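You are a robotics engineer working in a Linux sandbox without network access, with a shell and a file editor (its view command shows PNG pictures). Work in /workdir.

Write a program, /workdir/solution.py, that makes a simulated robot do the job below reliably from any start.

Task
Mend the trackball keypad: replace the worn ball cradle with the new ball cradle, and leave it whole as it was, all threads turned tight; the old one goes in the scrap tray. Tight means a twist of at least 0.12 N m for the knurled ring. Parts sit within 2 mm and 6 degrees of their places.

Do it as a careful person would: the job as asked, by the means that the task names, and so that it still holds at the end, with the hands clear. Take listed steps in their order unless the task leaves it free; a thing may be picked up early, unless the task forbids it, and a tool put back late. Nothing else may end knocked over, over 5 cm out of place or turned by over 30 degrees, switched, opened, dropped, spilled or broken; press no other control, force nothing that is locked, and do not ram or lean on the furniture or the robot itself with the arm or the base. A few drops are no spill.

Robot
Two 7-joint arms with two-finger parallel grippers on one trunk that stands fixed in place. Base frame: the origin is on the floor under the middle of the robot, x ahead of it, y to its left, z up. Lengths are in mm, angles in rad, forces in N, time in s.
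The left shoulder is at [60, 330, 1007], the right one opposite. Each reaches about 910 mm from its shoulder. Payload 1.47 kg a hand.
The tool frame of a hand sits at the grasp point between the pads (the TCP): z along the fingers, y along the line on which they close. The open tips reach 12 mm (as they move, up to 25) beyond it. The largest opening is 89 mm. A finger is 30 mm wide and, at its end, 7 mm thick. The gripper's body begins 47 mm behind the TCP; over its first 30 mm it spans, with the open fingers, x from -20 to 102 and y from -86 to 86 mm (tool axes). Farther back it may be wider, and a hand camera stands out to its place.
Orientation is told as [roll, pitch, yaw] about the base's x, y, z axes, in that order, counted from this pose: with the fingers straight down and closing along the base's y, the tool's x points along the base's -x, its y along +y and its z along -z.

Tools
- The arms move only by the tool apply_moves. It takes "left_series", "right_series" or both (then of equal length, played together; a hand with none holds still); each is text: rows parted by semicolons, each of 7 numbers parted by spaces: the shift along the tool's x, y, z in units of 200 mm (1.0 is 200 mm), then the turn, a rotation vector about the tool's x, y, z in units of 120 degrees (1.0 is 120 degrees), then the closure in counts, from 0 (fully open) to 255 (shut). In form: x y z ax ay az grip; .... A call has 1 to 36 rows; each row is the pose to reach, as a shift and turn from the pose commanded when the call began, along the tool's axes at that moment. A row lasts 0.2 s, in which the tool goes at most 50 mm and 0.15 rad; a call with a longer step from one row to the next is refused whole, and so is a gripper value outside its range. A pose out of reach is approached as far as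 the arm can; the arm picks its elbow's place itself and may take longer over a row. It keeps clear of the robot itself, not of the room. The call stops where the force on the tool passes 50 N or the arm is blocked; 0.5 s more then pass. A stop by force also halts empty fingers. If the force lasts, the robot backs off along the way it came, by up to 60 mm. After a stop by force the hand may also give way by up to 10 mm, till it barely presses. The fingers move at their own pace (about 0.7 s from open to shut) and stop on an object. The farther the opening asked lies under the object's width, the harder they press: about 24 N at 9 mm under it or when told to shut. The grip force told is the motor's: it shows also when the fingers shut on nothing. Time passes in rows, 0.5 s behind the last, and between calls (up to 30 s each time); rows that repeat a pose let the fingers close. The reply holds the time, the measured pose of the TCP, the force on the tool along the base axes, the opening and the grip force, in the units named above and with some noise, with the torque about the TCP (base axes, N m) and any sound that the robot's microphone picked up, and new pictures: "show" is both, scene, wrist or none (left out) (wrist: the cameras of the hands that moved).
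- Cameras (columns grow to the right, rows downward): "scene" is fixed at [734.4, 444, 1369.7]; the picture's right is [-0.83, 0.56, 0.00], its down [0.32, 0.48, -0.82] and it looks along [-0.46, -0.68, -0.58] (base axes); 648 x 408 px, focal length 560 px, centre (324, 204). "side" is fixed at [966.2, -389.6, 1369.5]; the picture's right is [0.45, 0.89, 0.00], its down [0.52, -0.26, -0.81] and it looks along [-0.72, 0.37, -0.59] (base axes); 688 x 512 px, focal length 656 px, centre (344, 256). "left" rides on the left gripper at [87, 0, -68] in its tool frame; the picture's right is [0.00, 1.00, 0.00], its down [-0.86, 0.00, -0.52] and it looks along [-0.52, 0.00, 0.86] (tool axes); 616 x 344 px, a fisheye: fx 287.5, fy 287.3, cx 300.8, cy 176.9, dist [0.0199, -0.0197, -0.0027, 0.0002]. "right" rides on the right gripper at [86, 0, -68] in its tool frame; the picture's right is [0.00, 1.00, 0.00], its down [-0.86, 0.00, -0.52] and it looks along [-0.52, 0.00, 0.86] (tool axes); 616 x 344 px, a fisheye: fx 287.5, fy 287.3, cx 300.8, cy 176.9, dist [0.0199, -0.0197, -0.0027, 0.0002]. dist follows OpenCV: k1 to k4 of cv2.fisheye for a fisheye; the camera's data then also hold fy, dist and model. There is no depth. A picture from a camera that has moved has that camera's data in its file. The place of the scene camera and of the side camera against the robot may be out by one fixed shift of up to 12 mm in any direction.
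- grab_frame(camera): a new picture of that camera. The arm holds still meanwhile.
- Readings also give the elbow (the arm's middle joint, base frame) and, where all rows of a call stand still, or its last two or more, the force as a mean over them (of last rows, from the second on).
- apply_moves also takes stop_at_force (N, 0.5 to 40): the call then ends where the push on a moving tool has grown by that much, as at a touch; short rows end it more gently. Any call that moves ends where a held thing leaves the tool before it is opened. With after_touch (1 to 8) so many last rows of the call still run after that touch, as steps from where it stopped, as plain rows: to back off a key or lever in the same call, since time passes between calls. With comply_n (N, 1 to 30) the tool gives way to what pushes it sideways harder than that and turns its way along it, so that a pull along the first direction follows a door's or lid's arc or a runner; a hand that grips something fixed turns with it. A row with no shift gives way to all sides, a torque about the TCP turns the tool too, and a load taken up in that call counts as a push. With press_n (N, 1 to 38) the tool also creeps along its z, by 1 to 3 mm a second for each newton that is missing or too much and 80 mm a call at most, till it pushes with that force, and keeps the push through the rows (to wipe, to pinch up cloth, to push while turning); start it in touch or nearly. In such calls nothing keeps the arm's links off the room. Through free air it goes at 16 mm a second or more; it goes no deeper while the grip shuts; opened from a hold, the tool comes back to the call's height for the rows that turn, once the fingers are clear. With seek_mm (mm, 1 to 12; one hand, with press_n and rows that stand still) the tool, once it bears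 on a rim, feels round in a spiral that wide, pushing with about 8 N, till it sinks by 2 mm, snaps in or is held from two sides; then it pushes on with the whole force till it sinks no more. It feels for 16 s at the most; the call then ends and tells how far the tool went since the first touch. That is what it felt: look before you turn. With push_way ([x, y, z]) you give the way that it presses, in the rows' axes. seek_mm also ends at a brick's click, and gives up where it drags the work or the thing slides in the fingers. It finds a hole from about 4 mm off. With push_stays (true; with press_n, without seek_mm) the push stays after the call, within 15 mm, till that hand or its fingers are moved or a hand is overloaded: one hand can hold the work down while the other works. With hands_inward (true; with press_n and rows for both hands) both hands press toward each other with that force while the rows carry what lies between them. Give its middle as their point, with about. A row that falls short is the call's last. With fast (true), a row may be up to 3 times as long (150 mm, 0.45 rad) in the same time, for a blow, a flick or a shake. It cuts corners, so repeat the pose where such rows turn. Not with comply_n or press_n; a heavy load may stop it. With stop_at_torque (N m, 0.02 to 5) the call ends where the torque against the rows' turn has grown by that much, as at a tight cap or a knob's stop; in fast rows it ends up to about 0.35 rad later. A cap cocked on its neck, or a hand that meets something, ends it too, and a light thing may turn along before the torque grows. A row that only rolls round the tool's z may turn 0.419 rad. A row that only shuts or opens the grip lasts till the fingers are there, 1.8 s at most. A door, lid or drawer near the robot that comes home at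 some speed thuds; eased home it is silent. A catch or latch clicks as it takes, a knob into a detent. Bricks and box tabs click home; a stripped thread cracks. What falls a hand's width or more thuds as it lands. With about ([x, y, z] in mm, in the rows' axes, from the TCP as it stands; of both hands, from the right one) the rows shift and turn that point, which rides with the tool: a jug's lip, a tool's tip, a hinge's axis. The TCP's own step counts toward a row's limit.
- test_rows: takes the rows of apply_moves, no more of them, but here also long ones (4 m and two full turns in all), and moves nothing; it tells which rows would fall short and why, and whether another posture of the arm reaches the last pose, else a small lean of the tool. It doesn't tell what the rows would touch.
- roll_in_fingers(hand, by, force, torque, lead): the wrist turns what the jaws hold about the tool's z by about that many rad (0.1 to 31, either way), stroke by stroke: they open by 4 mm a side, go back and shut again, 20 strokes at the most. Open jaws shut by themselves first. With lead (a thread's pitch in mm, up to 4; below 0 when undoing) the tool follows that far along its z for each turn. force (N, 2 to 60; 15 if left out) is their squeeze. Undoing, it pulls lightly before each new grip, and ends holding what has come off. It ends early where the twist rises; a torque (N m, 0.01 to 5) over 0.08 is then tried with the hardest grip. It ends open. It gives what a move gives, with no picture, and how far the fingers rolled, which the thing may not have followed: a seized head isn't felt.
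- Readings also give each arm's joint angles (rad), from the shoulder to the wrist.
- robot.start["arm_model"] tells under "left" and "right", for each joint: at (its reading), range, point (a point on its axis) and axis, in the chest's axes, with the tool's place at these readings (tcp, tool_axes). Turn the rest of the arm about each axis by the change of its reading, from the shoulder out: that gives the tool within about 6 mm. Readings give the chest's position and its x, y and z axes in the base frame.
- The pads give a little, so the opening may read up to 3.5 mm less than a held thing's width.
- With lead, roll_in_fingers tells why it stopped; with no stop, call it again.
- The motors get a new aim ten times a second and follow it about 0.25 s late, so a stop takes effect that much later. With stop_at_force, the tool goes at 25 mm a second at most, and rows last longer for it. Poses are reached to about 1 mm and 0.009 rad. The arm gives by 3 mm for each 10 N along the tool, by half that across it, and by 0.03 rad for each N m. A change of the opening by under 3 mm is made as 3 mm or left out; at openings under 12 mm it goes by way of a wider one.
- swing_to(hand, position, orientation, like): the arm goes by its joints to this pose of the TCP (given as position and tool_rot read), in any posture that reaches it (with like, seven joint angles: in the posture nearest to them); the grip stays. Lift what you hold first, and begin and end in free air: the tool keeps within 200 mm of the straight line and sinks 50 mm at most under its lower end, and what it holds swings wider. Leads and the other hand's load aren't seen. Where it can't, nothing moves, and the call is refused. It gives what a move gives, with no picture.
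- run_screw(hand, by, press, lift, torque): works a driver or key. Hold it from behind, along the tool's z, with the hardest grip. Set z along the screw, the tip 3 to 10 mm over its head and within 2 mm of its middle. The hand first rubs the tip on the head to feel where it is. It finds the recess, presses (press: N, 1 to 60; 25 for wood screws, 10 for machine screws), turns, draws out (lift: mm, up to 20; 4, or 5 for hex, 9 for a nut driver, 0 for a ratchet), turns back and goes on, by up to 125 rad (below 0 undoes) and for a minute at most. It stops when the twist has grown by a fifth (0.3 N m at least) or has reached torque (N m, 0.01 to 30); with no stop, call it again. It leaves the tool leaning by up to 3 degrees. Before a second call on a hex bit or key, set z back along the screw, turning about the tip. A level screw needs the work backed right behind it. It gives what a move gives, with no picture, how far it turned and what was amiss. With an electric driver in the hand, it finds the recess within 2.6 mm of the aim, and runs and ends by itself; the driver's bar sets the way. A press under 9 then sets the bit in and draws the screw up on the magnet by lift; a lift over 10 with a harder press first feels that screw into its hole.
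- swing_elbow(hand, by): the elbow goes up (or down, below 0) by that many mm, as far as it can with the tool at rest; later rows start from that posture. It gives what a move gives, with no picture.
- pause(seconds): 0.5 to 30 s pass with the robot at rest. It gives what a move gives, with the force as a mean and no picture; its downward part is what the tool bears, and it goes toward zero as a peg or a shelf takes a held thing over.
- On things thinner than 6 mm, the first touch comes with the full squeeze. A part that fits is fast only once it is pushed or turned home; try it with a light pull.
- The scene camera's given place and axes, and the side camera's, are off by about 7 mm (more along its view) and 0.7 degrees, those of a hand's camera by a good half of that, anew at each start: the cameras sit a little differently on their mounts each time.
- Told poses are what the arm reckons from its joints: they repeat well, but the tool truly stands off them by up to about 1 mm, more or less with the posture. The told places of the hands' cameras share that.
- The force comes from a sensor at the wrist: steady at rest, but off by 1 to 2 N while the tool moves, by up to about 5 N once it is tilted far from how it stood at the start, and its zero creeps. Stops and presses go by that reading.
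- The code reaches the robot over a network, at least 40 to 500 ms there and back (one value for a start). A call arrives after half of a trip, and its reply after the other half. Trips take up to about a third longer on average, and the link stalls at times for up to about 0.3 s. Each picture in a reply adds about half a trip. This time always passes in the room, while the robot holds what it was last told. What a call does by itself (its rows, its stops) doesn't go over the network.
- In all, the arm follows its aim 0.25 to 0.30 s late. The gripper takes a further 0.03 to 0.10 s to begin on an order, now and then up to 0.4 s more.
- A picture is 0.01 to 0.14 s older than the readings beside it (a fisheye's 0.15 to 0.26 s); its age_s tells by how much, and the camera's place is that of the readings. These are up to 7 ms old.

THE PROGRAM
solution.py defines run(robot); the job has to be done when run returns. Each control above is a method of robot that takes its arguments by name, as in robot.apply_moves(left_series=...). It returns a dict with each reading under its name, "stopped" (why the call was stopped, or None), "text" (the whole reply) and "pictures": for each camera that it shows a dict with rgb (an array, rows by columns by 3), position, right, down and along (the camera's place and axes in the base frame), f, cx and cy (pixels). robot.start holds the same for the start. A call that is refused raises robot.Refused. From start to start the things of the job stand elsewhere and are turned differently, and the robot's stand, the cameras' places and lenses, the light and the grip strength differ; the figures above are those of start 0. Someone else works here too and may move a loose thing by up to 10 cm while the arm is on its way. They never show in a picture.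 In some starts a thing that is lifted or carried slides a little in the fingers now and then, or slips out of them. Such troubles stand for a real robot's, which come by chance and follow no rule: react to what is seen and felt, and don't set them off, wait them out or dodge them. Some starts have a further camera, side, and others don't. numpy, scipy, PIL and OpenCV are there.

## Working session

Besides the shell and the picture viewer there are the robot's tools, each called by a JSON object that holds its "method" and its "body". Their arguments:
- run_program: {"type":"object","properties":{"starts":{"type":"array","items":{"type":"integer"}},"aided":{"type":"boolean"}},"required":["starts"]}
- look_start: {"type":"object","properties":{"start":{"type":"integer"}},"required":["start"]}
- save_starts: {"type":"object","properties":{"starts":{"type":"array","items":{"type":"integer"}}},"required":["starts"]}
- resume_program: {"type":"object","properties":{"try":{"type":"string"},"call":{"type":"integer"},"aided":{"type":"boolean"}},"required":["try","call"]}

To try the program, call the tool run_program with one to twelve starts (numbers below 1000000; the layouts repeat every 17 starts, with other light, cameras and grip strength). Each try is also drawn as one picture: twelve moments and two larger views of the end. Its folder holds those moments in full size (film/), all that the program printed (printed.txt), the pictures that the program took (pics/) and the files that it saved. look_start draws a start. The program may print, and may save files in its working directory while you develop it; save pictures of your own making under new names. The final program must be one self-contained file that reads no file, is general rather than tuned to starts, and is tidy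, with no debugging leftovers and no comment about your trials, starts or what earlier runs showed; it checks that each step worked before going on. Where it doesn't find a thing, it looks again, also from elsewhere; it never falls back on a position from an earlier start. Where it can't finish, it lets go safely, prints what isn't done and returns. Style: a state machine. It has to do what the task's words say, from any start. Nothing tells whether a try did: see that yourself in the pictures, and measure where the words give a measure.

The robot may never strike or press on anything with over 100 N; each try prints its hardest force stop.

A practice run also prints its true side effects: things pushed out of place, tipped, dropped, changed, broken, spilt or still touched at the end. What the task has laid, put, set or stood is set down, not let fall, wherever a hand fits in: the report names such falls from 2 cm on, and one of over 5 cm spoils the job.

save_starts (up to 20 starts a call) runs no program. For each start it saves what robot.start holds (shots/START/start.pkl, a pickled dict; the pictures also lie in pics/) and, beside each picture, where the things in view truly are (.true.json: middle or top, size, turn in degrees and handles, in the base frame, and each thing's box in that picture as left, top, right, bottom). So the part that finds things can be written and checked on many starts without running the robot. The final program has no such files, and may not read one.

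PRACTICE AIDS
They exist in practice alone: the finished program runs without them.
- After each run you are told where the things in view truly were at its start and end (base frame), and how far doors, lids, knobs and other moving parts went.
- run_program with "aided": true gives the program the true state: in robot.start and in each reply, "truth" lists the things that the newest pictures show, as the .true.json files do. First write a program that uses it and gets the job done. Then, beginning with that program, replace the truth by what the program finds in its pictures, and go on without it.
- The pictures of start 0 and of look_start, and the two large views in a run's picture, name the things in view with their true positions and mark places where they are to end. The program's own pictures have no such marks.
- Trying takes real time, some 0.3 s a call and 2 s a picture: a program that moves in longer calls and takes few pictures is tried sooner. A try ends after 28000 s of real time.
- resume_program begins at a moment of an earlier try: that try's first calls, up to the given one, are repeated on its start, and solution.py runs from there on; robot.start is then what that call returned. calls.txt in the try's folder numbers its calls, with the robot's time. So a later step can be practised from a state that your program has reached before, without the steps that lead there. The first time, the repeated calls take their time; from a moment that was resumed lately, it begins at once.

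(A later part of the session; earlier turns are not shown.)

```bash
cd /workdir && cat build.sh && wc -l src/*.py && cat src/1_model.py
```

```text
#!/bin/bash
cd /workdir
cat src/1_model.py src/2_vision.py src/3_arm.py src/4_job.py > sol.py
if [ "$1" = final ]; then cp sol.py solution.py; else
(cat sol.py; echo "_DEVWRAP='find_part find_plate fit_upright calibrate bearing_angle sight_in_hand free_spot choose_grip hold is_seated sight_neck fit_pose'.split()"; cat src/dev.py; [ -n "$1" ] && cat "$1") > solution.py; fi
python3 -m py_compile solution.py
  136 src/1_model.py
  244 src/2_vision.py
  191 src/3_arm.py
  581 src/4_job.py
   59 src/dev.py
 1211 total
"""Mend the trackball keypad: swap its worn ball cradle for the new one.

The knurled ring is unscrewed, ring, collar and ball are laid aside, the worn cradle goes to the
scrap tray, and the stack is rebuilt on the new cradle. Everything is found with the hand cameras,
whose mounts are calibrated on the keypad itself. Lengths are in mm, angles in rad.
"""
from collections import namedtuple
from functools import cached_property

import cv2
import numpy as np
from scipy.optimize import least_squares, minimize
from scipy.spatial.transform import Rotation

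UP = np.array([0.0, 0.0, 1.0])


# ---------------------------------------------------------------------------------------------
# What the things look like
# ---------------------------------------------------------------------------------------------

# An arc of a circle round a part's axis (or of a ball's outline). It spans `start` to `stop`
# degrees on either side of the direction toward the camera.
Arc = namedtuple("Arc", "radius height start stop sphere", defaults=(0, 180, False))

# held: opening read while it is gripped. grip: height of the fingertips over its foot.
# seat: height of its foot over the bench when fitted. entry: how far over that it can first catch.
# edges: its outline when it lies free. shown: what stays visible of that on the keypad.
# faces: where it shows its colour.
Part = namedtuple("Part", "name colour radius height held grip seat entry edges shown faces")

RING = Part(
    "knurled ring", "brass", 27.3, 14.2, held=54.3, grip=2.5, seat=22.3, entry=30.0,
    edges=(Arc(27.0, 0, 0, 70), Arc(26.6, 14.2), Arc(22.0, 14.0)),
    shown=(Arc(26.7, 0, 0, 70), Arc(26.6, 14.2, 0, 110), Arc(21.8, 14.2, 0, 70)),
    faces=(Arc(24.5, 14.2), Arc(27.0, 7, 0, 60)))
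COLLAR = Part(
    "ball collar", "beige", 23.0, 24.6, held=42.3, grip=7.0, seat=26.0, entry=13.0,
    edges=(Arc(23.0, 0, 0, 70), Arc(21.0, 24.2, 90, 180), Arc(16.6, 24.8)),
    shown=(Arc(21.1, 24.2, 90, 180), Arc(16.65, 24.8, 0, 90), Arc(17.0, 18, 130, 180, sphere=True)),
    faces=(Arc(19.0, 24.6), Arc(21.3, 13, 0, 60)))
BALL = Part(
    "tracking ball", "red", 17.0, 34.0, held=33.9, grip=14.5, seat=27.0, entry=3.0,
    edges=(Arc(16.8, 17, sphere=True),),
    shown=(Arc(16.8, 17, 60, 180, sphere=True), Arc(16.1, 10.8, 0, 60)),
    faces=(Arc(13.0, 17, sphere=True), Arc(8.0, 17, sphere=True)))
NEW_CRADLE = Part(
    "new ball cradle", "white", 18.8, 15.8, held=37.2, grip=7.5, seat=22.0, entry=5.0,
    edges=(Arc(18.6, 0, 0, 70), Arc(18.8, 15.8)),
    shown=(Arc(18.8, 15.8),),
    faces=(Arc(16.0, 14), Arc(8.0, 10)))
WORN_CRADLE = NEW_CRADLE._replace(name="worn ball cradle", colour="dark")

BEARING_RADIUS, BEARING_HEIGHT = 13.0, 11.0     # the three ruby bearings in a cradle
RING_TIGHT = 18.0                               # height of the ring's foot when screwed home
THREAD_PITCH = 2.0
TIGHT_TWIST, AIM_TWIST = 0.16, 0.20             # N m: least accepted, and aimed at

# The threaded neck that carries the stack: its place on the keypad and its outline.
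NECK_AT = np.array([60.0, -12.0])
NECK_RADIUS, NECK_TOP = 23.0, 26.0
NECK_FOOT = Arc(NECK_RADIUS, 18, 0, 80)
NECK_BARE = (NECK_FOOT, Arc(22.4, NECK_TOP, 100, 180), Arc(19.5, NECK_TOP), Arc(2.8, 22))

# A flat rectangular thing: half its length and width, the height of its rim and of its floor.
Plate = namedtuple("Plate", "name colour half rim floor")
KEYPAD = Plate("keypad", "green", (95.0, 50.0), 18.0, 18.0)
SCRAP_TRAY = Plate("scrap tray", "red", (42.5, 37.5), 18.0, 4.0)
PARTS_DISH = Plate("parts dish", "blue", (42.5, 37.5), 18.0, 4.0)
TRAY_WALL = 5.5
KEYS = ((-92.0, 4.0), (-41.0, 41.0), 28.0)      # their span along and across the keypad, their top

BENCH_GUESS = 800.0                             # rough bench height; the true one is felt
WOOD = np.float32([0.63, 0.52, 0.40])           # pictures are balanced to give the bench this colour

# Hue (degrees), saturation and value in a balanced picture, each as (from, to).
COLOURS = {
    "red": ((-25, 19), (0.42, 2), (0.16, 2)),
    "green": ((47, 160), (0.12, 0.55), (0.12, 0.7)),
    "blue": ((180, 250), (0.12, 2), (0.2, 2)),
    "brass": ((22, 62), (0.52, 2), (0.12, 2)),
    "beige": ((15, 65), (0.08, 0.29), (0.36, 2)),
    "white": ((-999, 999), (-1, 0.17), (0.36, 2)),
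    "dark": ((-999, 999), (-1, 0.3), (0.07, 0.42)),
    "wood": ((22, 41), (0.22, 0.50), (0.38, 0.9)),
}


class Trouble(Exception):
    """A step didn't work out; it may be tried again."""


def unit(vector):
    return vector / np.linalg.norm(vector, axis=-1, keepdims=True)


def gap(a, b):
    """Level distance between places."""
    return np.linalg.norm(np.asarray(a)[..., :2] - np.asarray(b)[..., :2], axis=-1)


def at_height(place, z):
    return np.array([place[0], place[1], z], float)


def wrap(angle, period=2 * np.pi):
    return (angle + period / 2) % period - period / 2


def turned(xy, angle):
    c, s = np.cos(angle), np.sin(angle)
    return np.asarray(xy) @ np.array([[c, s], [-s, c]])


def grid(centre, half, step):
    """A square of level places round a centre, as rows (y) by columns (x) by 2."""
    span = np.arange(-round(half / step), round(half / step) + 1) * step
    return np.stack(np.meshgrid(centre[0] + span, centre[1] + span), -1)


def with_height(xy, z):
    return np.concatenate([xy, np.broadcast_to(z, xy.shape[:-1])[..., None]], -1)


def raised(arcs, by):
    return tuple(arc._replace(height=arc.height + by) for arc in arcs)


def stack_edges(stack, ring_height=RING_TIGHT):
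    """Outline of the neck with these parts on it, with heights over the bench."""
    if not stack:
        return NECK_BARE
    if RING in stack:
        return raised(RING.shown, ring_height) + raised(COLLAR.shown, COLLAR.seat)
    return (NECK_FOOT,) + raised(stack[-1].shown, stack[-1].seat)
```

```bash
cd /workdir && cat src/2_vision.py
```

```text
# ---------------------------------------------------------------------------------------------
# Seeing
# ---------------------------------------------------------------------------------------------

class View:
    """A hand camera's picture. `mount` corrects the camera's told place (shift, then turn);
    `screens` are sets of points whose hulls hide the scene: the fingers and what they hold."""

    def __init__(self, picture, mount, screens=()):
        self.picture, self.screens, self.masks = picture, screens, {}
        self.remount(mount)

    def remount(self, mount):
        told = np.array([self.picture[axis] for axis in ("right", "down", "along")], float).T
        self.axes = told @ Rotation.from_rotvec(mount[3:]).as_matrix()
        self.eye = np.array(self.picture["position"], float) + told @ mount[:3]

    def pixels(self, points):
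        lens = self.picture
        ray = (points - self.eye) @ self.axes
        off_axis = np.hypot(ray[..., 0], ray[..., 1]) + 1e-9
        angle = np.arctan2(off_axis, ray[..., 2])
        bent = np.polyval([*lens["dist"][::-1], 1.0], np.minimum(angle, 1.3) ** 2) * angle / off_axis
        return np.stack([lens["cx"] + lens["f"] * bent * ray[..., 0],
                         lens["cy"] + lens["fy"] * bent * ray[..., 1]], -1)

    @staticmethod
    def sample(image, pixels, mode=cv2.INTER_LINEAR):
        return cv2.remap(image, pixels.astype(np.float32), None, mode)

    @cached_property
    def balanced(self):
        """The picture with light and colour cast taken out, judged by the bench's wood."""
        rgb = np.asarray(self.picture["rgb"], np.float32) / 255
        hue, saturation, value = cv2.split(cv2.cvtColor(rgb, cv2.COLOR_RGB2HSV))
        wood = (hue > 10) & (hue < 55) & (saturation > 0.22) & (saturation < 0.6) & (value > 0.25)
        if wood.sum() < 2000:
            return rgb
        return rgb * (WOOD / np.median(rgb[wood], axis=0))

    @cached_property
    def hsv(self):
        hue, saturation, value = cv2.split(
            cv2.cvtColor(cv2.GaussianBlur(self.balanced, (0, 0), 0.8), cv2.COLOR_RGB2HSV))
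        return np.where(hue > 300, hue - 360, hue), saturation, value

    @cached_property
    def slopes(self):
        lab = cv2.cvtColor(np.clip(self.balanced * 0.8, 0, 1), cv2.COLOR_RGB2Lab)
        lab = cv2.GaussianBlur(lab, (0, 0), 0.7)
        return cv2.Sobel(lab, -1, 1, 0) / 8, cv2.Sobel(lab, -1, 0, 1) / 8

    @cached_property
    def clear(self):
        """1 where the picture shows the scene, 0 on the hand and beyond the lens's circle."""
        rows, columns = np.indices(self.balanced.shape[:2])
        lens = self.picture
        clear = np.uint8(np.hypot(columns - lens["cx"], rows - lens["cy"]) < 1.04 * lens["f"])
        for screen in self.screens:
            cv2.fillConvexPoly(clear, cv2.convexHull(np.int32(self.pixels(screen))), 0)
        return np.float32(clear)

    def mask(self, colour):
        """How well each pixel has this colour, from 0 to 1."""
        if colour not in self.masks:
            mask = 1.0
            for channel, (low, high), soft in zip(self.hsv, COLOURS[colour], (6, 0.06, 0.06)):
                mask = mask * np.clip(np.minimum(channel - low, high - channel) / soft + 0.5, 0, 1)
            self.masks[colour] = np.float32(mask)
        return self.masks[colour]

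    def trace(self, arcs, feet, axis=UP, spacing=2.5):
        """Points and tangents of arcs, one row for each place of the part's foot."""
        feet = np.atleast_2d(feet)[:, None]
        toward = self.eye - feet
        near = unit(toward - (toward @ axis)[..., None] * axis)
        side = np.cross(axis, near)
        points, tangents = [], []
        for arc in arcs:
            span = np.radians(arc.stop - arc.start)
            count = round(max(arc.radius, 8) * span / spacing) + 1
            angles = np.radians(arc.start) + span * (np.arange(count) + 0.5) / count
            angles = np.r_[-angles, angles][:, None]
            centre, first, radius = feet + arc.height * axis, near, arc.radius
            if arc.sphere:
                sight = self.eye - centre
                share = radius / np.linalg.norm(sight, axis=-1, keepdims=True)
                centre, first = centre + sight * share ** 2, np.cross(side, unit(sight))
                radius = radius * np.sqrt(1 - share ** 2)
            points.append(centre + radius * (first * np.cos(angles) + side * np.sin(angles)))
            tangents.append(side * np.cos(angles) - first * np.sin(angles))
        return np.concatenate(points, 1), np.concatenate(tangents, 1)

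    def edge_score(self, arcs, feet, axis=UP):
        """How sharply the picture changes across these arcs."""
        points, tangents = self.trace(arcs, feet, axis)
        pixels = self.pixels(points)
        along = unit(self.pixels(points + 0.1 * tangents) - pixels)
        right, down = (self.sample(slope, pixels, cv2.INTER_CUBIC) for slope in self.slopes)
        across = np.linalg.norm(right * along[..., 1:] - down * along[..., :1], axis=-1)
        return np.sqrt(across / (1 + across / 12)).mean(-1)

    def share(self, colours, arcs, feet):
        """The share of these arcs that is in view and has one of these colours."""
        pixels = self.pixels(self.trace(arcs, feet, spacing=7)[0])
        seen = self.sample(self.clear, pixels)
        tinted = np.max([self.sample(self.mask(colour), pixels) for colour in colours], axis=0)
        return (tinted * seen).mean(-1) / np.maximum(seen.mean(-1), 0.5)

    def likeness(self, part, feet):
        """How well a part's colour fills its faces and gives way to the ground round it, up to 1."""
        if part is BALL:
            around = [part.edges[0]._replace(radius=part.radius + 4)]
        else:
            around = [Arc(part.radius + 4, part.height, 90, 180), Arc(part.radius + 5, 0, 0, 90)]
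        grounds = [colour for colour in ("wood", "green", "blue", "red") if colour != part.colour]
        return self.share([part.colour], part.faces, feet) * self.share(grounds, around, feet)

    def shows_neck(self, neck):
        """Whether something round stands on the keypad's green at this place."""
        outside, inside = (self.share([KEYPAD.colour], [arc], neck)[0] for arc in
                           (Arc(NECK_RADIUS + 8, KEYPAD.rim, 0, 80), Arc(NECK_RADIUS - 4, NECK_TOP, 0, 80)))
        return outside - inside > 0.5


def climb(score, start, steps):
    """The nearest top of a score, and its value there."""
    simplex = np.vstack([start, start + np.diag(steps)])
    result = minimize(lambda x: -score(x), start, method="Nelder-Mead",
                      options={"initial_simplex": simplex, "xatol": 0.02, "fatol": 1e-3})
    return result.x, -result.fun


def fit_upright(view, arcs, foot, within):
    """Where an upright outline stands near `foot`, at that height, and how well it fits."""
    feet = with_height(grid(foot, within, 0.8).reshape(-1, 2), foot[2])
    best = feet[np.argmax(view.edge_score(arcs, feet))]
    xy, score = climb(lambda xy: view.edge_score(arcs, at_height(xy, foot[2]))[0], best[:2], [0.4, 0.4])
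    return at_height(xy, foot[2]), score


def find_part(view, part, centre, within, support):
    """The foot of a loose part round `centre`, or None. `support` gives the height it rests at."""
    places = grid(centre, within, 4.0).reshape(-1, 2)
    feet = with_height(places, support(places))
    tinted = cv2.dilate(view.mask(part.colour) * view.clear, np.ones((9, 9), np.uint8))
    on_top = view.pixels(view.trace(part.faces[:1], feet, spacing=30)[0])
    feet = feet[view.sample(tinted, on_top).mean(-1) > 0.6]
    if not len(feet):
        return None
    scores, best, found = view.likeness(part, feet), 0.0, None
    for _ in range(5):
        index = np.argmax(scores)
        if scores[index] < 0.25:
            break
        foot, sharpness = fit_upright(view, part.edges, feet[index], 5)
        tint = view.likeness(part, foot)[0]
        if tint > 0.4 and sharpness > 1.0 and tint * sharpness > best:
            best, found = tint * sharpness, foot
        scores[gap(feet, feet[index]) < part.radius] = 0
    return found


def bearing_angle(view, foot):
    """Direction of one of the new cradle's three bearings, or None if they don't show."""
    angles = np.linspace(0, 2 * np.pi, 120, endpoint=False)
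    circle = np.c_[np.cos(angles), np.sin(angles), 0 * angles]
    rings = foot + BEARING_HEIGHT * UP + (BEARING_RADIUS + np.arange(-3, 3.1))[:, None, None] * circle
    rgb = view.sample(view.balanced, view.pixels(rings))
    redness = ((rgb[..., 0] - rgb[..., 1]) / (rgb[..., 0] + rgb[..., 1] + 1e-6)).max(0)
    redness = np.where(redness > 0.15, redness, 0)
    if not redness.any():
        return None
    return np.angle(redness @ np.exp(3j * angles)) / 3


def plate_regions(plate, xy):
    """In a plate's own axes: where it has its colour, where not, its whole, and a band round it."""
    beyond = np.max(np.abs(xy) - plate.half, axis=-1)
    whole, band = beyond < 0, (beyond > 3) & (beyond < 18)
    if plate is not KEYPAD:
        return whole, band, whole, band
    return whole & ~on_keys(xy) & (gap(xy, NECK_AT) > 30), band | on_keys(xy), whole, band


def on_keys(xy):
    (x0, x1), (y0, y1), _ = KEYS
    return (xy[..., 0] > x0) & (xy[..., 0] < x1) & (xy[..., 1] > y0) & (xy[..., 1] < y1)


def match_plate(view, plate, centre, within, step, yaws, bench):
    """Best place (x, y, yaw) of a plate within a square, and its score from 0 to 1."""
    size = np.hypot(*plate.half) + 20
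    places = grid(centre, within + size, step)
    pixels = view.pixels(with_height(places, bench + plate.rim / 2))
    seen = view.sample(view.clear, pixels)
    tinted, wooden = (view.sample(view.mask(colour), pixels) * seen for colour in (plate.colour, "wood"))
    best = (None, 0.0)
    for yaw in yaws:
        shares, regions = [], np.float32(plate_regions(plate, turned(grid((0, 0), size, step), -yaw)))
        for image, region in zip((tinted, tinted, wooden, wooden), regions):
            area = np.maximum(cv2.matchTemplate(seen, region, cv2.TM_CCORR), 0.5 * region.sum())
            shares.append(cv2.matchTemplate(image, region, cv2.TM_CCORR) / area)
        scores = (shares[0] - shares[1]) * np.minimum(1.2 - 1.5 * shares[2], 1) * np.minimum(shares[3] / 0.6, 1)
        row, column = np.unravel_index(np.argmax(scores), scores.shape)
        if scores[row, column] > best[1]:
            margin = round(size / step)
            best = (np.r_[places[row + margin, column + margin], yaw], scores[row, column])
    return best


def find_plate(view, plate, centre, within, bench):
    """Place (x, y, yaw) of a plate round `centre`, or None."""
    yaws = np.radians(np.arange(0, 360 if plate is KEYPAD else 180, 6))
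    place, score = match_plate(view, plate, centre, within, 5.0, yaws, bench)
    if score < 0.4:
        return None
    place, score = match_plate(view, plate, place, 9, 1.5, place[2] + np.radians(np.arange(-6, 7)), bench)
    return place if score > 0.55 else None


def calibrate(views, arcs, foot):
    """The camera's mount, from views of one upright outline that stands near `foot`.
    Returns it with the outline's place and the greatest misfit of a view (pixels)."""
    mount, height = np.zeros(6), UP * np.mean([arc.height for arc in arcs])
    spread = np.r_[[5.0] * 3, [0.008] * 3]
    for within in (16, 4, 2):
        marks = []
        for view in views:
            view.remount(mount)
            marks.append(view.pixels(fit_upright(view, arcs, foot, within)[0] + height))

        def misfit(x):
            errors = []
            for view, mark in zip(views, marks):
                view.remount(x[:6])
                errors.extend(view.pixels(at_height(x[6:], foot[2]) + height) - mark)
            return np.r_[errors, 0.3 * x[:6] / spread]

        result = least_squares(misfit, np.r_[mount, foot[:2]], x_scale=np.r_[spread, 5, 5], loss="soft_l1")
        mount, foot = result.x[:6], at_height(result.x[6:], foot[2])
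    return mount, foot, np.abs(result.fun[:-6]).max()
```

```bash
cd /workdir && cat src/3_arm.py src/dev.py
```

```text
# ---------------------------------------------------------------------------------------------
# Moving
# ---------------------------------------------------------------------------------------------

STRAIGHT_DOWN = np.diag([-1.0, 1.0, -1.0])
TIPS = 23.0                 # poses are those of the point between the fingertips, so far past the TCP
TIP_REACH = ([0, 20, 34, 42, 48, 55, 60, 70, 89], [24.4, 25.2, 24.8, 24, 23, 22.1, 21.1, 18.9, 12.3])
FULL_OPENING = 89.0
WRIST_BEHIND, WRIST_ASIDE, WRIST_REACH = 270.0, 76.0, 638.0
LEANS = np.radians([0, 3, 6, 9, 12, 15])
SWING = (0.25, 1.55)        # how far the hand may turn inward from the line shoulder - hand
FEEL = 0.7                  # mm a row where a touch is expected


def attitude(yaw, lean=0.0):
    """Tool axes with the fingers down, leaning outward about the line on which they close."""
    return Rotation.from_euler("yz", [-lean, yaw]).as_matrix() @ STRAIGHT_DOWN


def tip_excess(width):
    """How far the fingertips reach past the TIPS point at this opening."""
    return np.interp(width, *TIP_REACH) - TIPS


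class Arm:
    """One arm with its gripper and its camera."""

    def __init__(self, robot, name):
        self.robot, self.name, self.reading = robot, name, robot.start
        self.side = 1 if name == "left" else -1
        self.shoulder = np.add(robot.start["chest position"], robot.start["arm_model"][name]["point"][0])
        self.aim, self.aim_axes = self.point, self.axes
        self.opening = self.width
        self.mount, self.calibrated = np.zeros(6), False
        self.part = self.foot_in_hand = self.axis_in_hand = None

    # Readings

    def read(self, name):
        return np.array(self.reading[f"{self.name}_{name}"], float)

    @property
    def axes(self):
        return Rotation.from_euler("xyz", self.read("tool_rot")).as_matrix() @ STRAIGHT_DOWN

    @property
    def point(self):
        return self.read("position") + TIPS * self.axes[:, 2]

    @property
    def width(self):
        return float(self.read("gripper_width"))

    @property
    def twist(self):
        return self.read("wrist_torque")[2]

    @property
    def foot(self):
        """Where the foot of the held part is."""
        return self.point + self.axes @ self.foot_in_hand

    # Reach

    def yaw_at(self, place, swing=SWING[0]):
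        return np.arctan2(*(np.asarray(place)[:2] - self.shoulder[:2])[::-1]) + self.side * swing

    def reaches(self, points, axes):
        wrist = points - WRIST_BEHIND * axes[:, 2] - self.shoulder
        along = wrist @ axes[:, 2]
        aside = np.sqrt(np.sum(wrist ** 2, axis=-1) - along ** 2) - WRIST_ASIDE
        return np.hypot(along, aside) <= WRIST_REACH

    def lean_for(self, *poses):
        """The least lean with which the hand gets to all these (point, yaw), or None."""
        for lean in LEANS:
            if all(self.reaches(point, attitude(yaw, lean)) for point, yaw in poses):
                return lean
        return None

    # Motion

    def move(self, points, axes=None, step=40.0, turn_step=0.13, settle=0, show=False, **stops):
        """Go through points while turning to these axes. Returns whether a stop ended the way."""
        axes = self.aim_axes if axes is None else axes
        corners = np.vstack([self.aim, points])
        way = np.r_[0, np.cumsum(np.linalg.norm(np.diff(corners, axis=0), axis=1) + 1e-6)]
        turn = Rotation.from_matrix(self.aim_axes.T @ axes).as_rotvec()
        count = int(np.ceil(max(way[-1] / step, np.linalg.norm(turn) / turn_step)))
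        shares = np.r_[np.arange(1, count + 1) / count, np.ones(settle)]
        poses = [(np.array([np.interp(share * way[-1], way, line) for line in corners.T]),
                  self.aim_axes @ Rotation.from_rotvec(share * turn).as_matrix()) for share in shares]
        for first in range(0, len(poses), 36):
            if self.play(poses[first:first + 36], show and first + 36 >= len(poses), stops):
                return True
        return False

    def play(self, poses, show, stops):
        """One call of rows. Raises Trouble if the hand is hindered or loses what it holds."""
        closure = round(255 * np.clip(1 - self.opening / FULL_OPENING, 0, 1))
        origin, rows = self.aim - TIPS * self.aim_axes[:, 2], []
        for point, axes in poses:
            shift = (point - TIPS * axes[:, 2] - origin) @ self.aim_axes / 200
            turn = Rotation.from_matrix(self.aim_axes.T @ axes).as_rotvec() / np.radians(120)
            rows.append(" ".join(f"{value:.5f}" for value in (*shift, *turn)) + f" {closure}")
        self.reading = self.robot.apply_moves(
            **{f"{self.name}_series": ";".join(rows)}, show="wrist" if show else "none", **stops)
        self.aim, self.aim_axes = poses[-1]
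        miss = self.point - self.aim
        miss_turn = Rotation.from_matrix(self.aim_axes.T @ self.axes).as_rotvec()
        stopped = bool(self.reading["stopped"])
        short = np.linalg.norm(miss) > 5 or np.linalg.norm(miss_turn) > 0.06
        # The pose that the robot holds as commanded is only known through the readings.
        trust = 1.0 if stopped or short else 0.2 * (np.linalg.norm(self.read("contact_force")) < 2.5)
        self.aim = self.aim + trust * miss
        self.aim_axes = self.aim_axes @ Rotation.from_rotvec(trust * miss_turn).as_matrix()
        if self.part and self.width < self.part.held - 5:
            name, self.part = self.part.name, None
            raise Trouble(f"the {name} slipped out of the fingers")
        if (stopped and not stops) or (short and not stopped):
            raise Trouble(f"the {self.name} hand didn't get to its aim")
        return stopped

    def align(self, point, axes=None):
        """Go to a point, and correct what the readings show to be left."""
        self.move(point, axes, step=10)
        for _ in range(3):
            miss = at_height(point - self.point, 0)
            if np.linalg.norm(miss) < 0.35:
                break
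            self.move(self.aim + 0.7 * miss)

    def feel(self, by, force=2.0):
        """Creep up or down. Returns whether the hand met something."""
        return self.move(self.aim + by * UP, step=FEEL, stop_at_force=force)

    def set_opening(self, width):
        self.opening = min(width, FULL_OPENING)
        self.move(self.aim, settle=1)

    def squeeze(self, part):
        """Shut the fingers. Returns whether they have found this part's width."""
        self.set_opening(part.held - 10)
        return abs(self.width - part.held) < 2.5

    def hold(self, part, foot, axis=UP):
        """Note that the shut fingers hold this part, which they have centred between them."""
        self.part, self.axis_in_hand = part, axis @ self.axes
        self.foot_in_hand = (foot - self.point) @ self.axes * [1, 0, 1]

    def release(self, spare=9.0):
        self.part = None
        self.set_opening(self.width + spare)

    # Pictures

    def look(self, points=None, axes=None, step=40.0):
        self.move(self.aim if points is None else points, axes, step, settle=2, show=True)
        return self.view(self.reading["pictures"][self.name])

    def view(self, picture):
        half, reach = self.width / 2, tip_excess(self.width) + 3
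        finger = [(x, y, z) for x in (-18, 18) for y, z in
                  ((half - 3, reach), (half + 11, reach), (half - 3, -40), (half + 32, -36), (95, -75), (0, -95))]
        screens = [self.point + (np.array(finger) * [1, side, 1]) @ self.axes.T for side in (1, -1)]
        view = View(picture, self.mount, screens)
        if self.part:
            hull = [Arc(self.part.radius + 4, height) for height in (0, self.part.height)]
            screens.append(view.trace(hull, self.foot, self.axes @ self.axis_in_hand)[0][0])
        return view

    def sight_in_hand(self, view):
        """Measure how the held part sits. Returns its foot in the hand and the change in its tilt."""
        part, axes, point = self.part, self.axes, self.point

        def score(shifts, pitch):
            axis = Rotation.from_rotvec([0, np.radians(pitch), 0]).apply(self.axis_in_hand)
            feet = middle - axis * part.height / 2 + np.insert(np.atleast_2d(shifts), 1, 0, axis=1)
            return view.edge_score(part.edges, point + feet @ axes.T, axes @ axis), feet

        middle = self.foot_in_hand + self.axis_in_hand * part.height / 2
        shifts = grid((0, 0), 12, 1.0).reshape(-1, 2)
        pitches = [0.0] if part is BALL else np.arange(-30.0, 31, 5)
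        scores = np.array([score(shifts, pitch)[0] * (1 - 0.005 * abs(pitch) - 0.01 * np.hypot(*shifts.T)) for pitch in pitches])
        row, column = np.unravel_index(np.argmax(scores), scores.shape)
        best, _ = climb(lambda x: score(x[:2], x[2] * (part is not BALL))[0][0],
                        np.r_[shifts[column], pitches[row]], [0.5, 0.5, 1.5])
        pitch = best[2] * (part is not BALL)
        return score(best[:2], pitch)[1][0], np.radians(pitch)




# ---- development wrapper (not part of the final program) ----
import pickle, time as _time, traceback
_F=open('log.txt','w'); _P=[]; _T={}; _S={'state':'','n':0}
def _log(*a): print(*a,file=_F,flush=True)
def _fmt(x):
    if isinstance(x,(Part,Plate)): return x.name
    if isinstance(x,np.ndarray): return str(np.round(x,2).tolist()) if x.size<9 else '..'
    if isinstance(x,(float,np.floating)): return '%.2f'%x
    if isinstance(x,(tuple,list)): return '..' if x and isinstance(x[0],(Arc,View)) else '('+' '.join(map(_fmt,x))+')'
    if x is None or isinstance(x,(bool,int,str,np.bool_)): return str(x)
    return getattr(x,'__name__','.')
def _wrap(owner,name,state=False):
    f=owner[name] if isinstance(owner,dict) else getattr(owner,name)
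    def g(*a,**k):
        if state:
            _S['state']=name; st=a[0].steps
            _log('==',name,st[0][0].name if st else '',a[0].arm.name,'call',_S['n'],'t',a[0].arm.reading['time'])
        try: r=f(*a,**k)
        except Trouble as e:
            if state: _log('!! TROUBLE',e,'call',_S['n'])
            raise
        if not state: _log('  ',name,' '.join(_fmt(x) for x in a if not isinstance(x,(View,Repair,Arm))),'->',_fmt(r))
        return r
    g.__name__=name
    if isinstance(owner,dict): owner[name]=g
    else: setattr(owner,name,g)
for _n in 'survey unscrew fetch set_down insert verify tighten inspect recover give_up'.split(): _wrap(Repair,_n,True)
for _n in _DEVWRAP: 
    for _o in (Repair,Arm,globals()):
        if (_n in _o if isinstance(_o,dict) else hasattr(_o,_n)): _wrap(_o,_n); break
_av=Arm.view
def _view(self,picture):
    v=_av(self,picture)
    _P.append(dict(picture,cam=self.name,tag='%s%d'%(_S['state'],_S['n']),mount=self.mount.copy(),screens=v.screens,point=self.point,axes=self.axes,part=self.part and self.part.name,foot=self.foot if self.part else None,truth=dict(_T)))
    _log('   pic',len(_P)-1); return v
Arm.view=_view
class _Rec:
    def __init__(s,r): s.r=r; s.start=r.start; s.Refused=r.Refused; s.note(r.start)
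    def note(s,r):
        for x in r.get('truth') or []:
            n=x['name']
            if n in('trackball keypad','ball cradle','worn ball cradle','tracking ball','ball collar','knurled ring','scrap tray','parts dish'):
                v=(x['centre'],x['yaw'],x['tilt'])
                if _T.get(n)!=v: _T[n]=v; _log('      TRUE',n,*v)
    def __getattr__(s,n):
        def f(**k):
            r=getattr(s.r,n)(**k); _S['n']+=1; s.note(r)
            h='left' if 'left_series' in k else 'right'
            if h+'_position' in r:
                _log('      #',_S['n'],h[0],r[h+'_position'],r[h+'_tool_rot'],'F',r[h+'_contact_force'],'Tz',r[h+'_wrist_torque'][2],'w',r[h+'_gripper_width'],(r['stopped'] or '')[:150].replace('the commanded pose now lies','|').split('|')[0],[l for l in r['text'].split('\n') if 'sound' in l or 'heard' in l] or '')
            return r
        return f
_run=run
def run(robot):
    try: _run(_Rec(robot))
    except Exception: _log(traceback.format_exc()); raise
    finally: pickle.dump(_P,open('pics.pkl','wb'))
```

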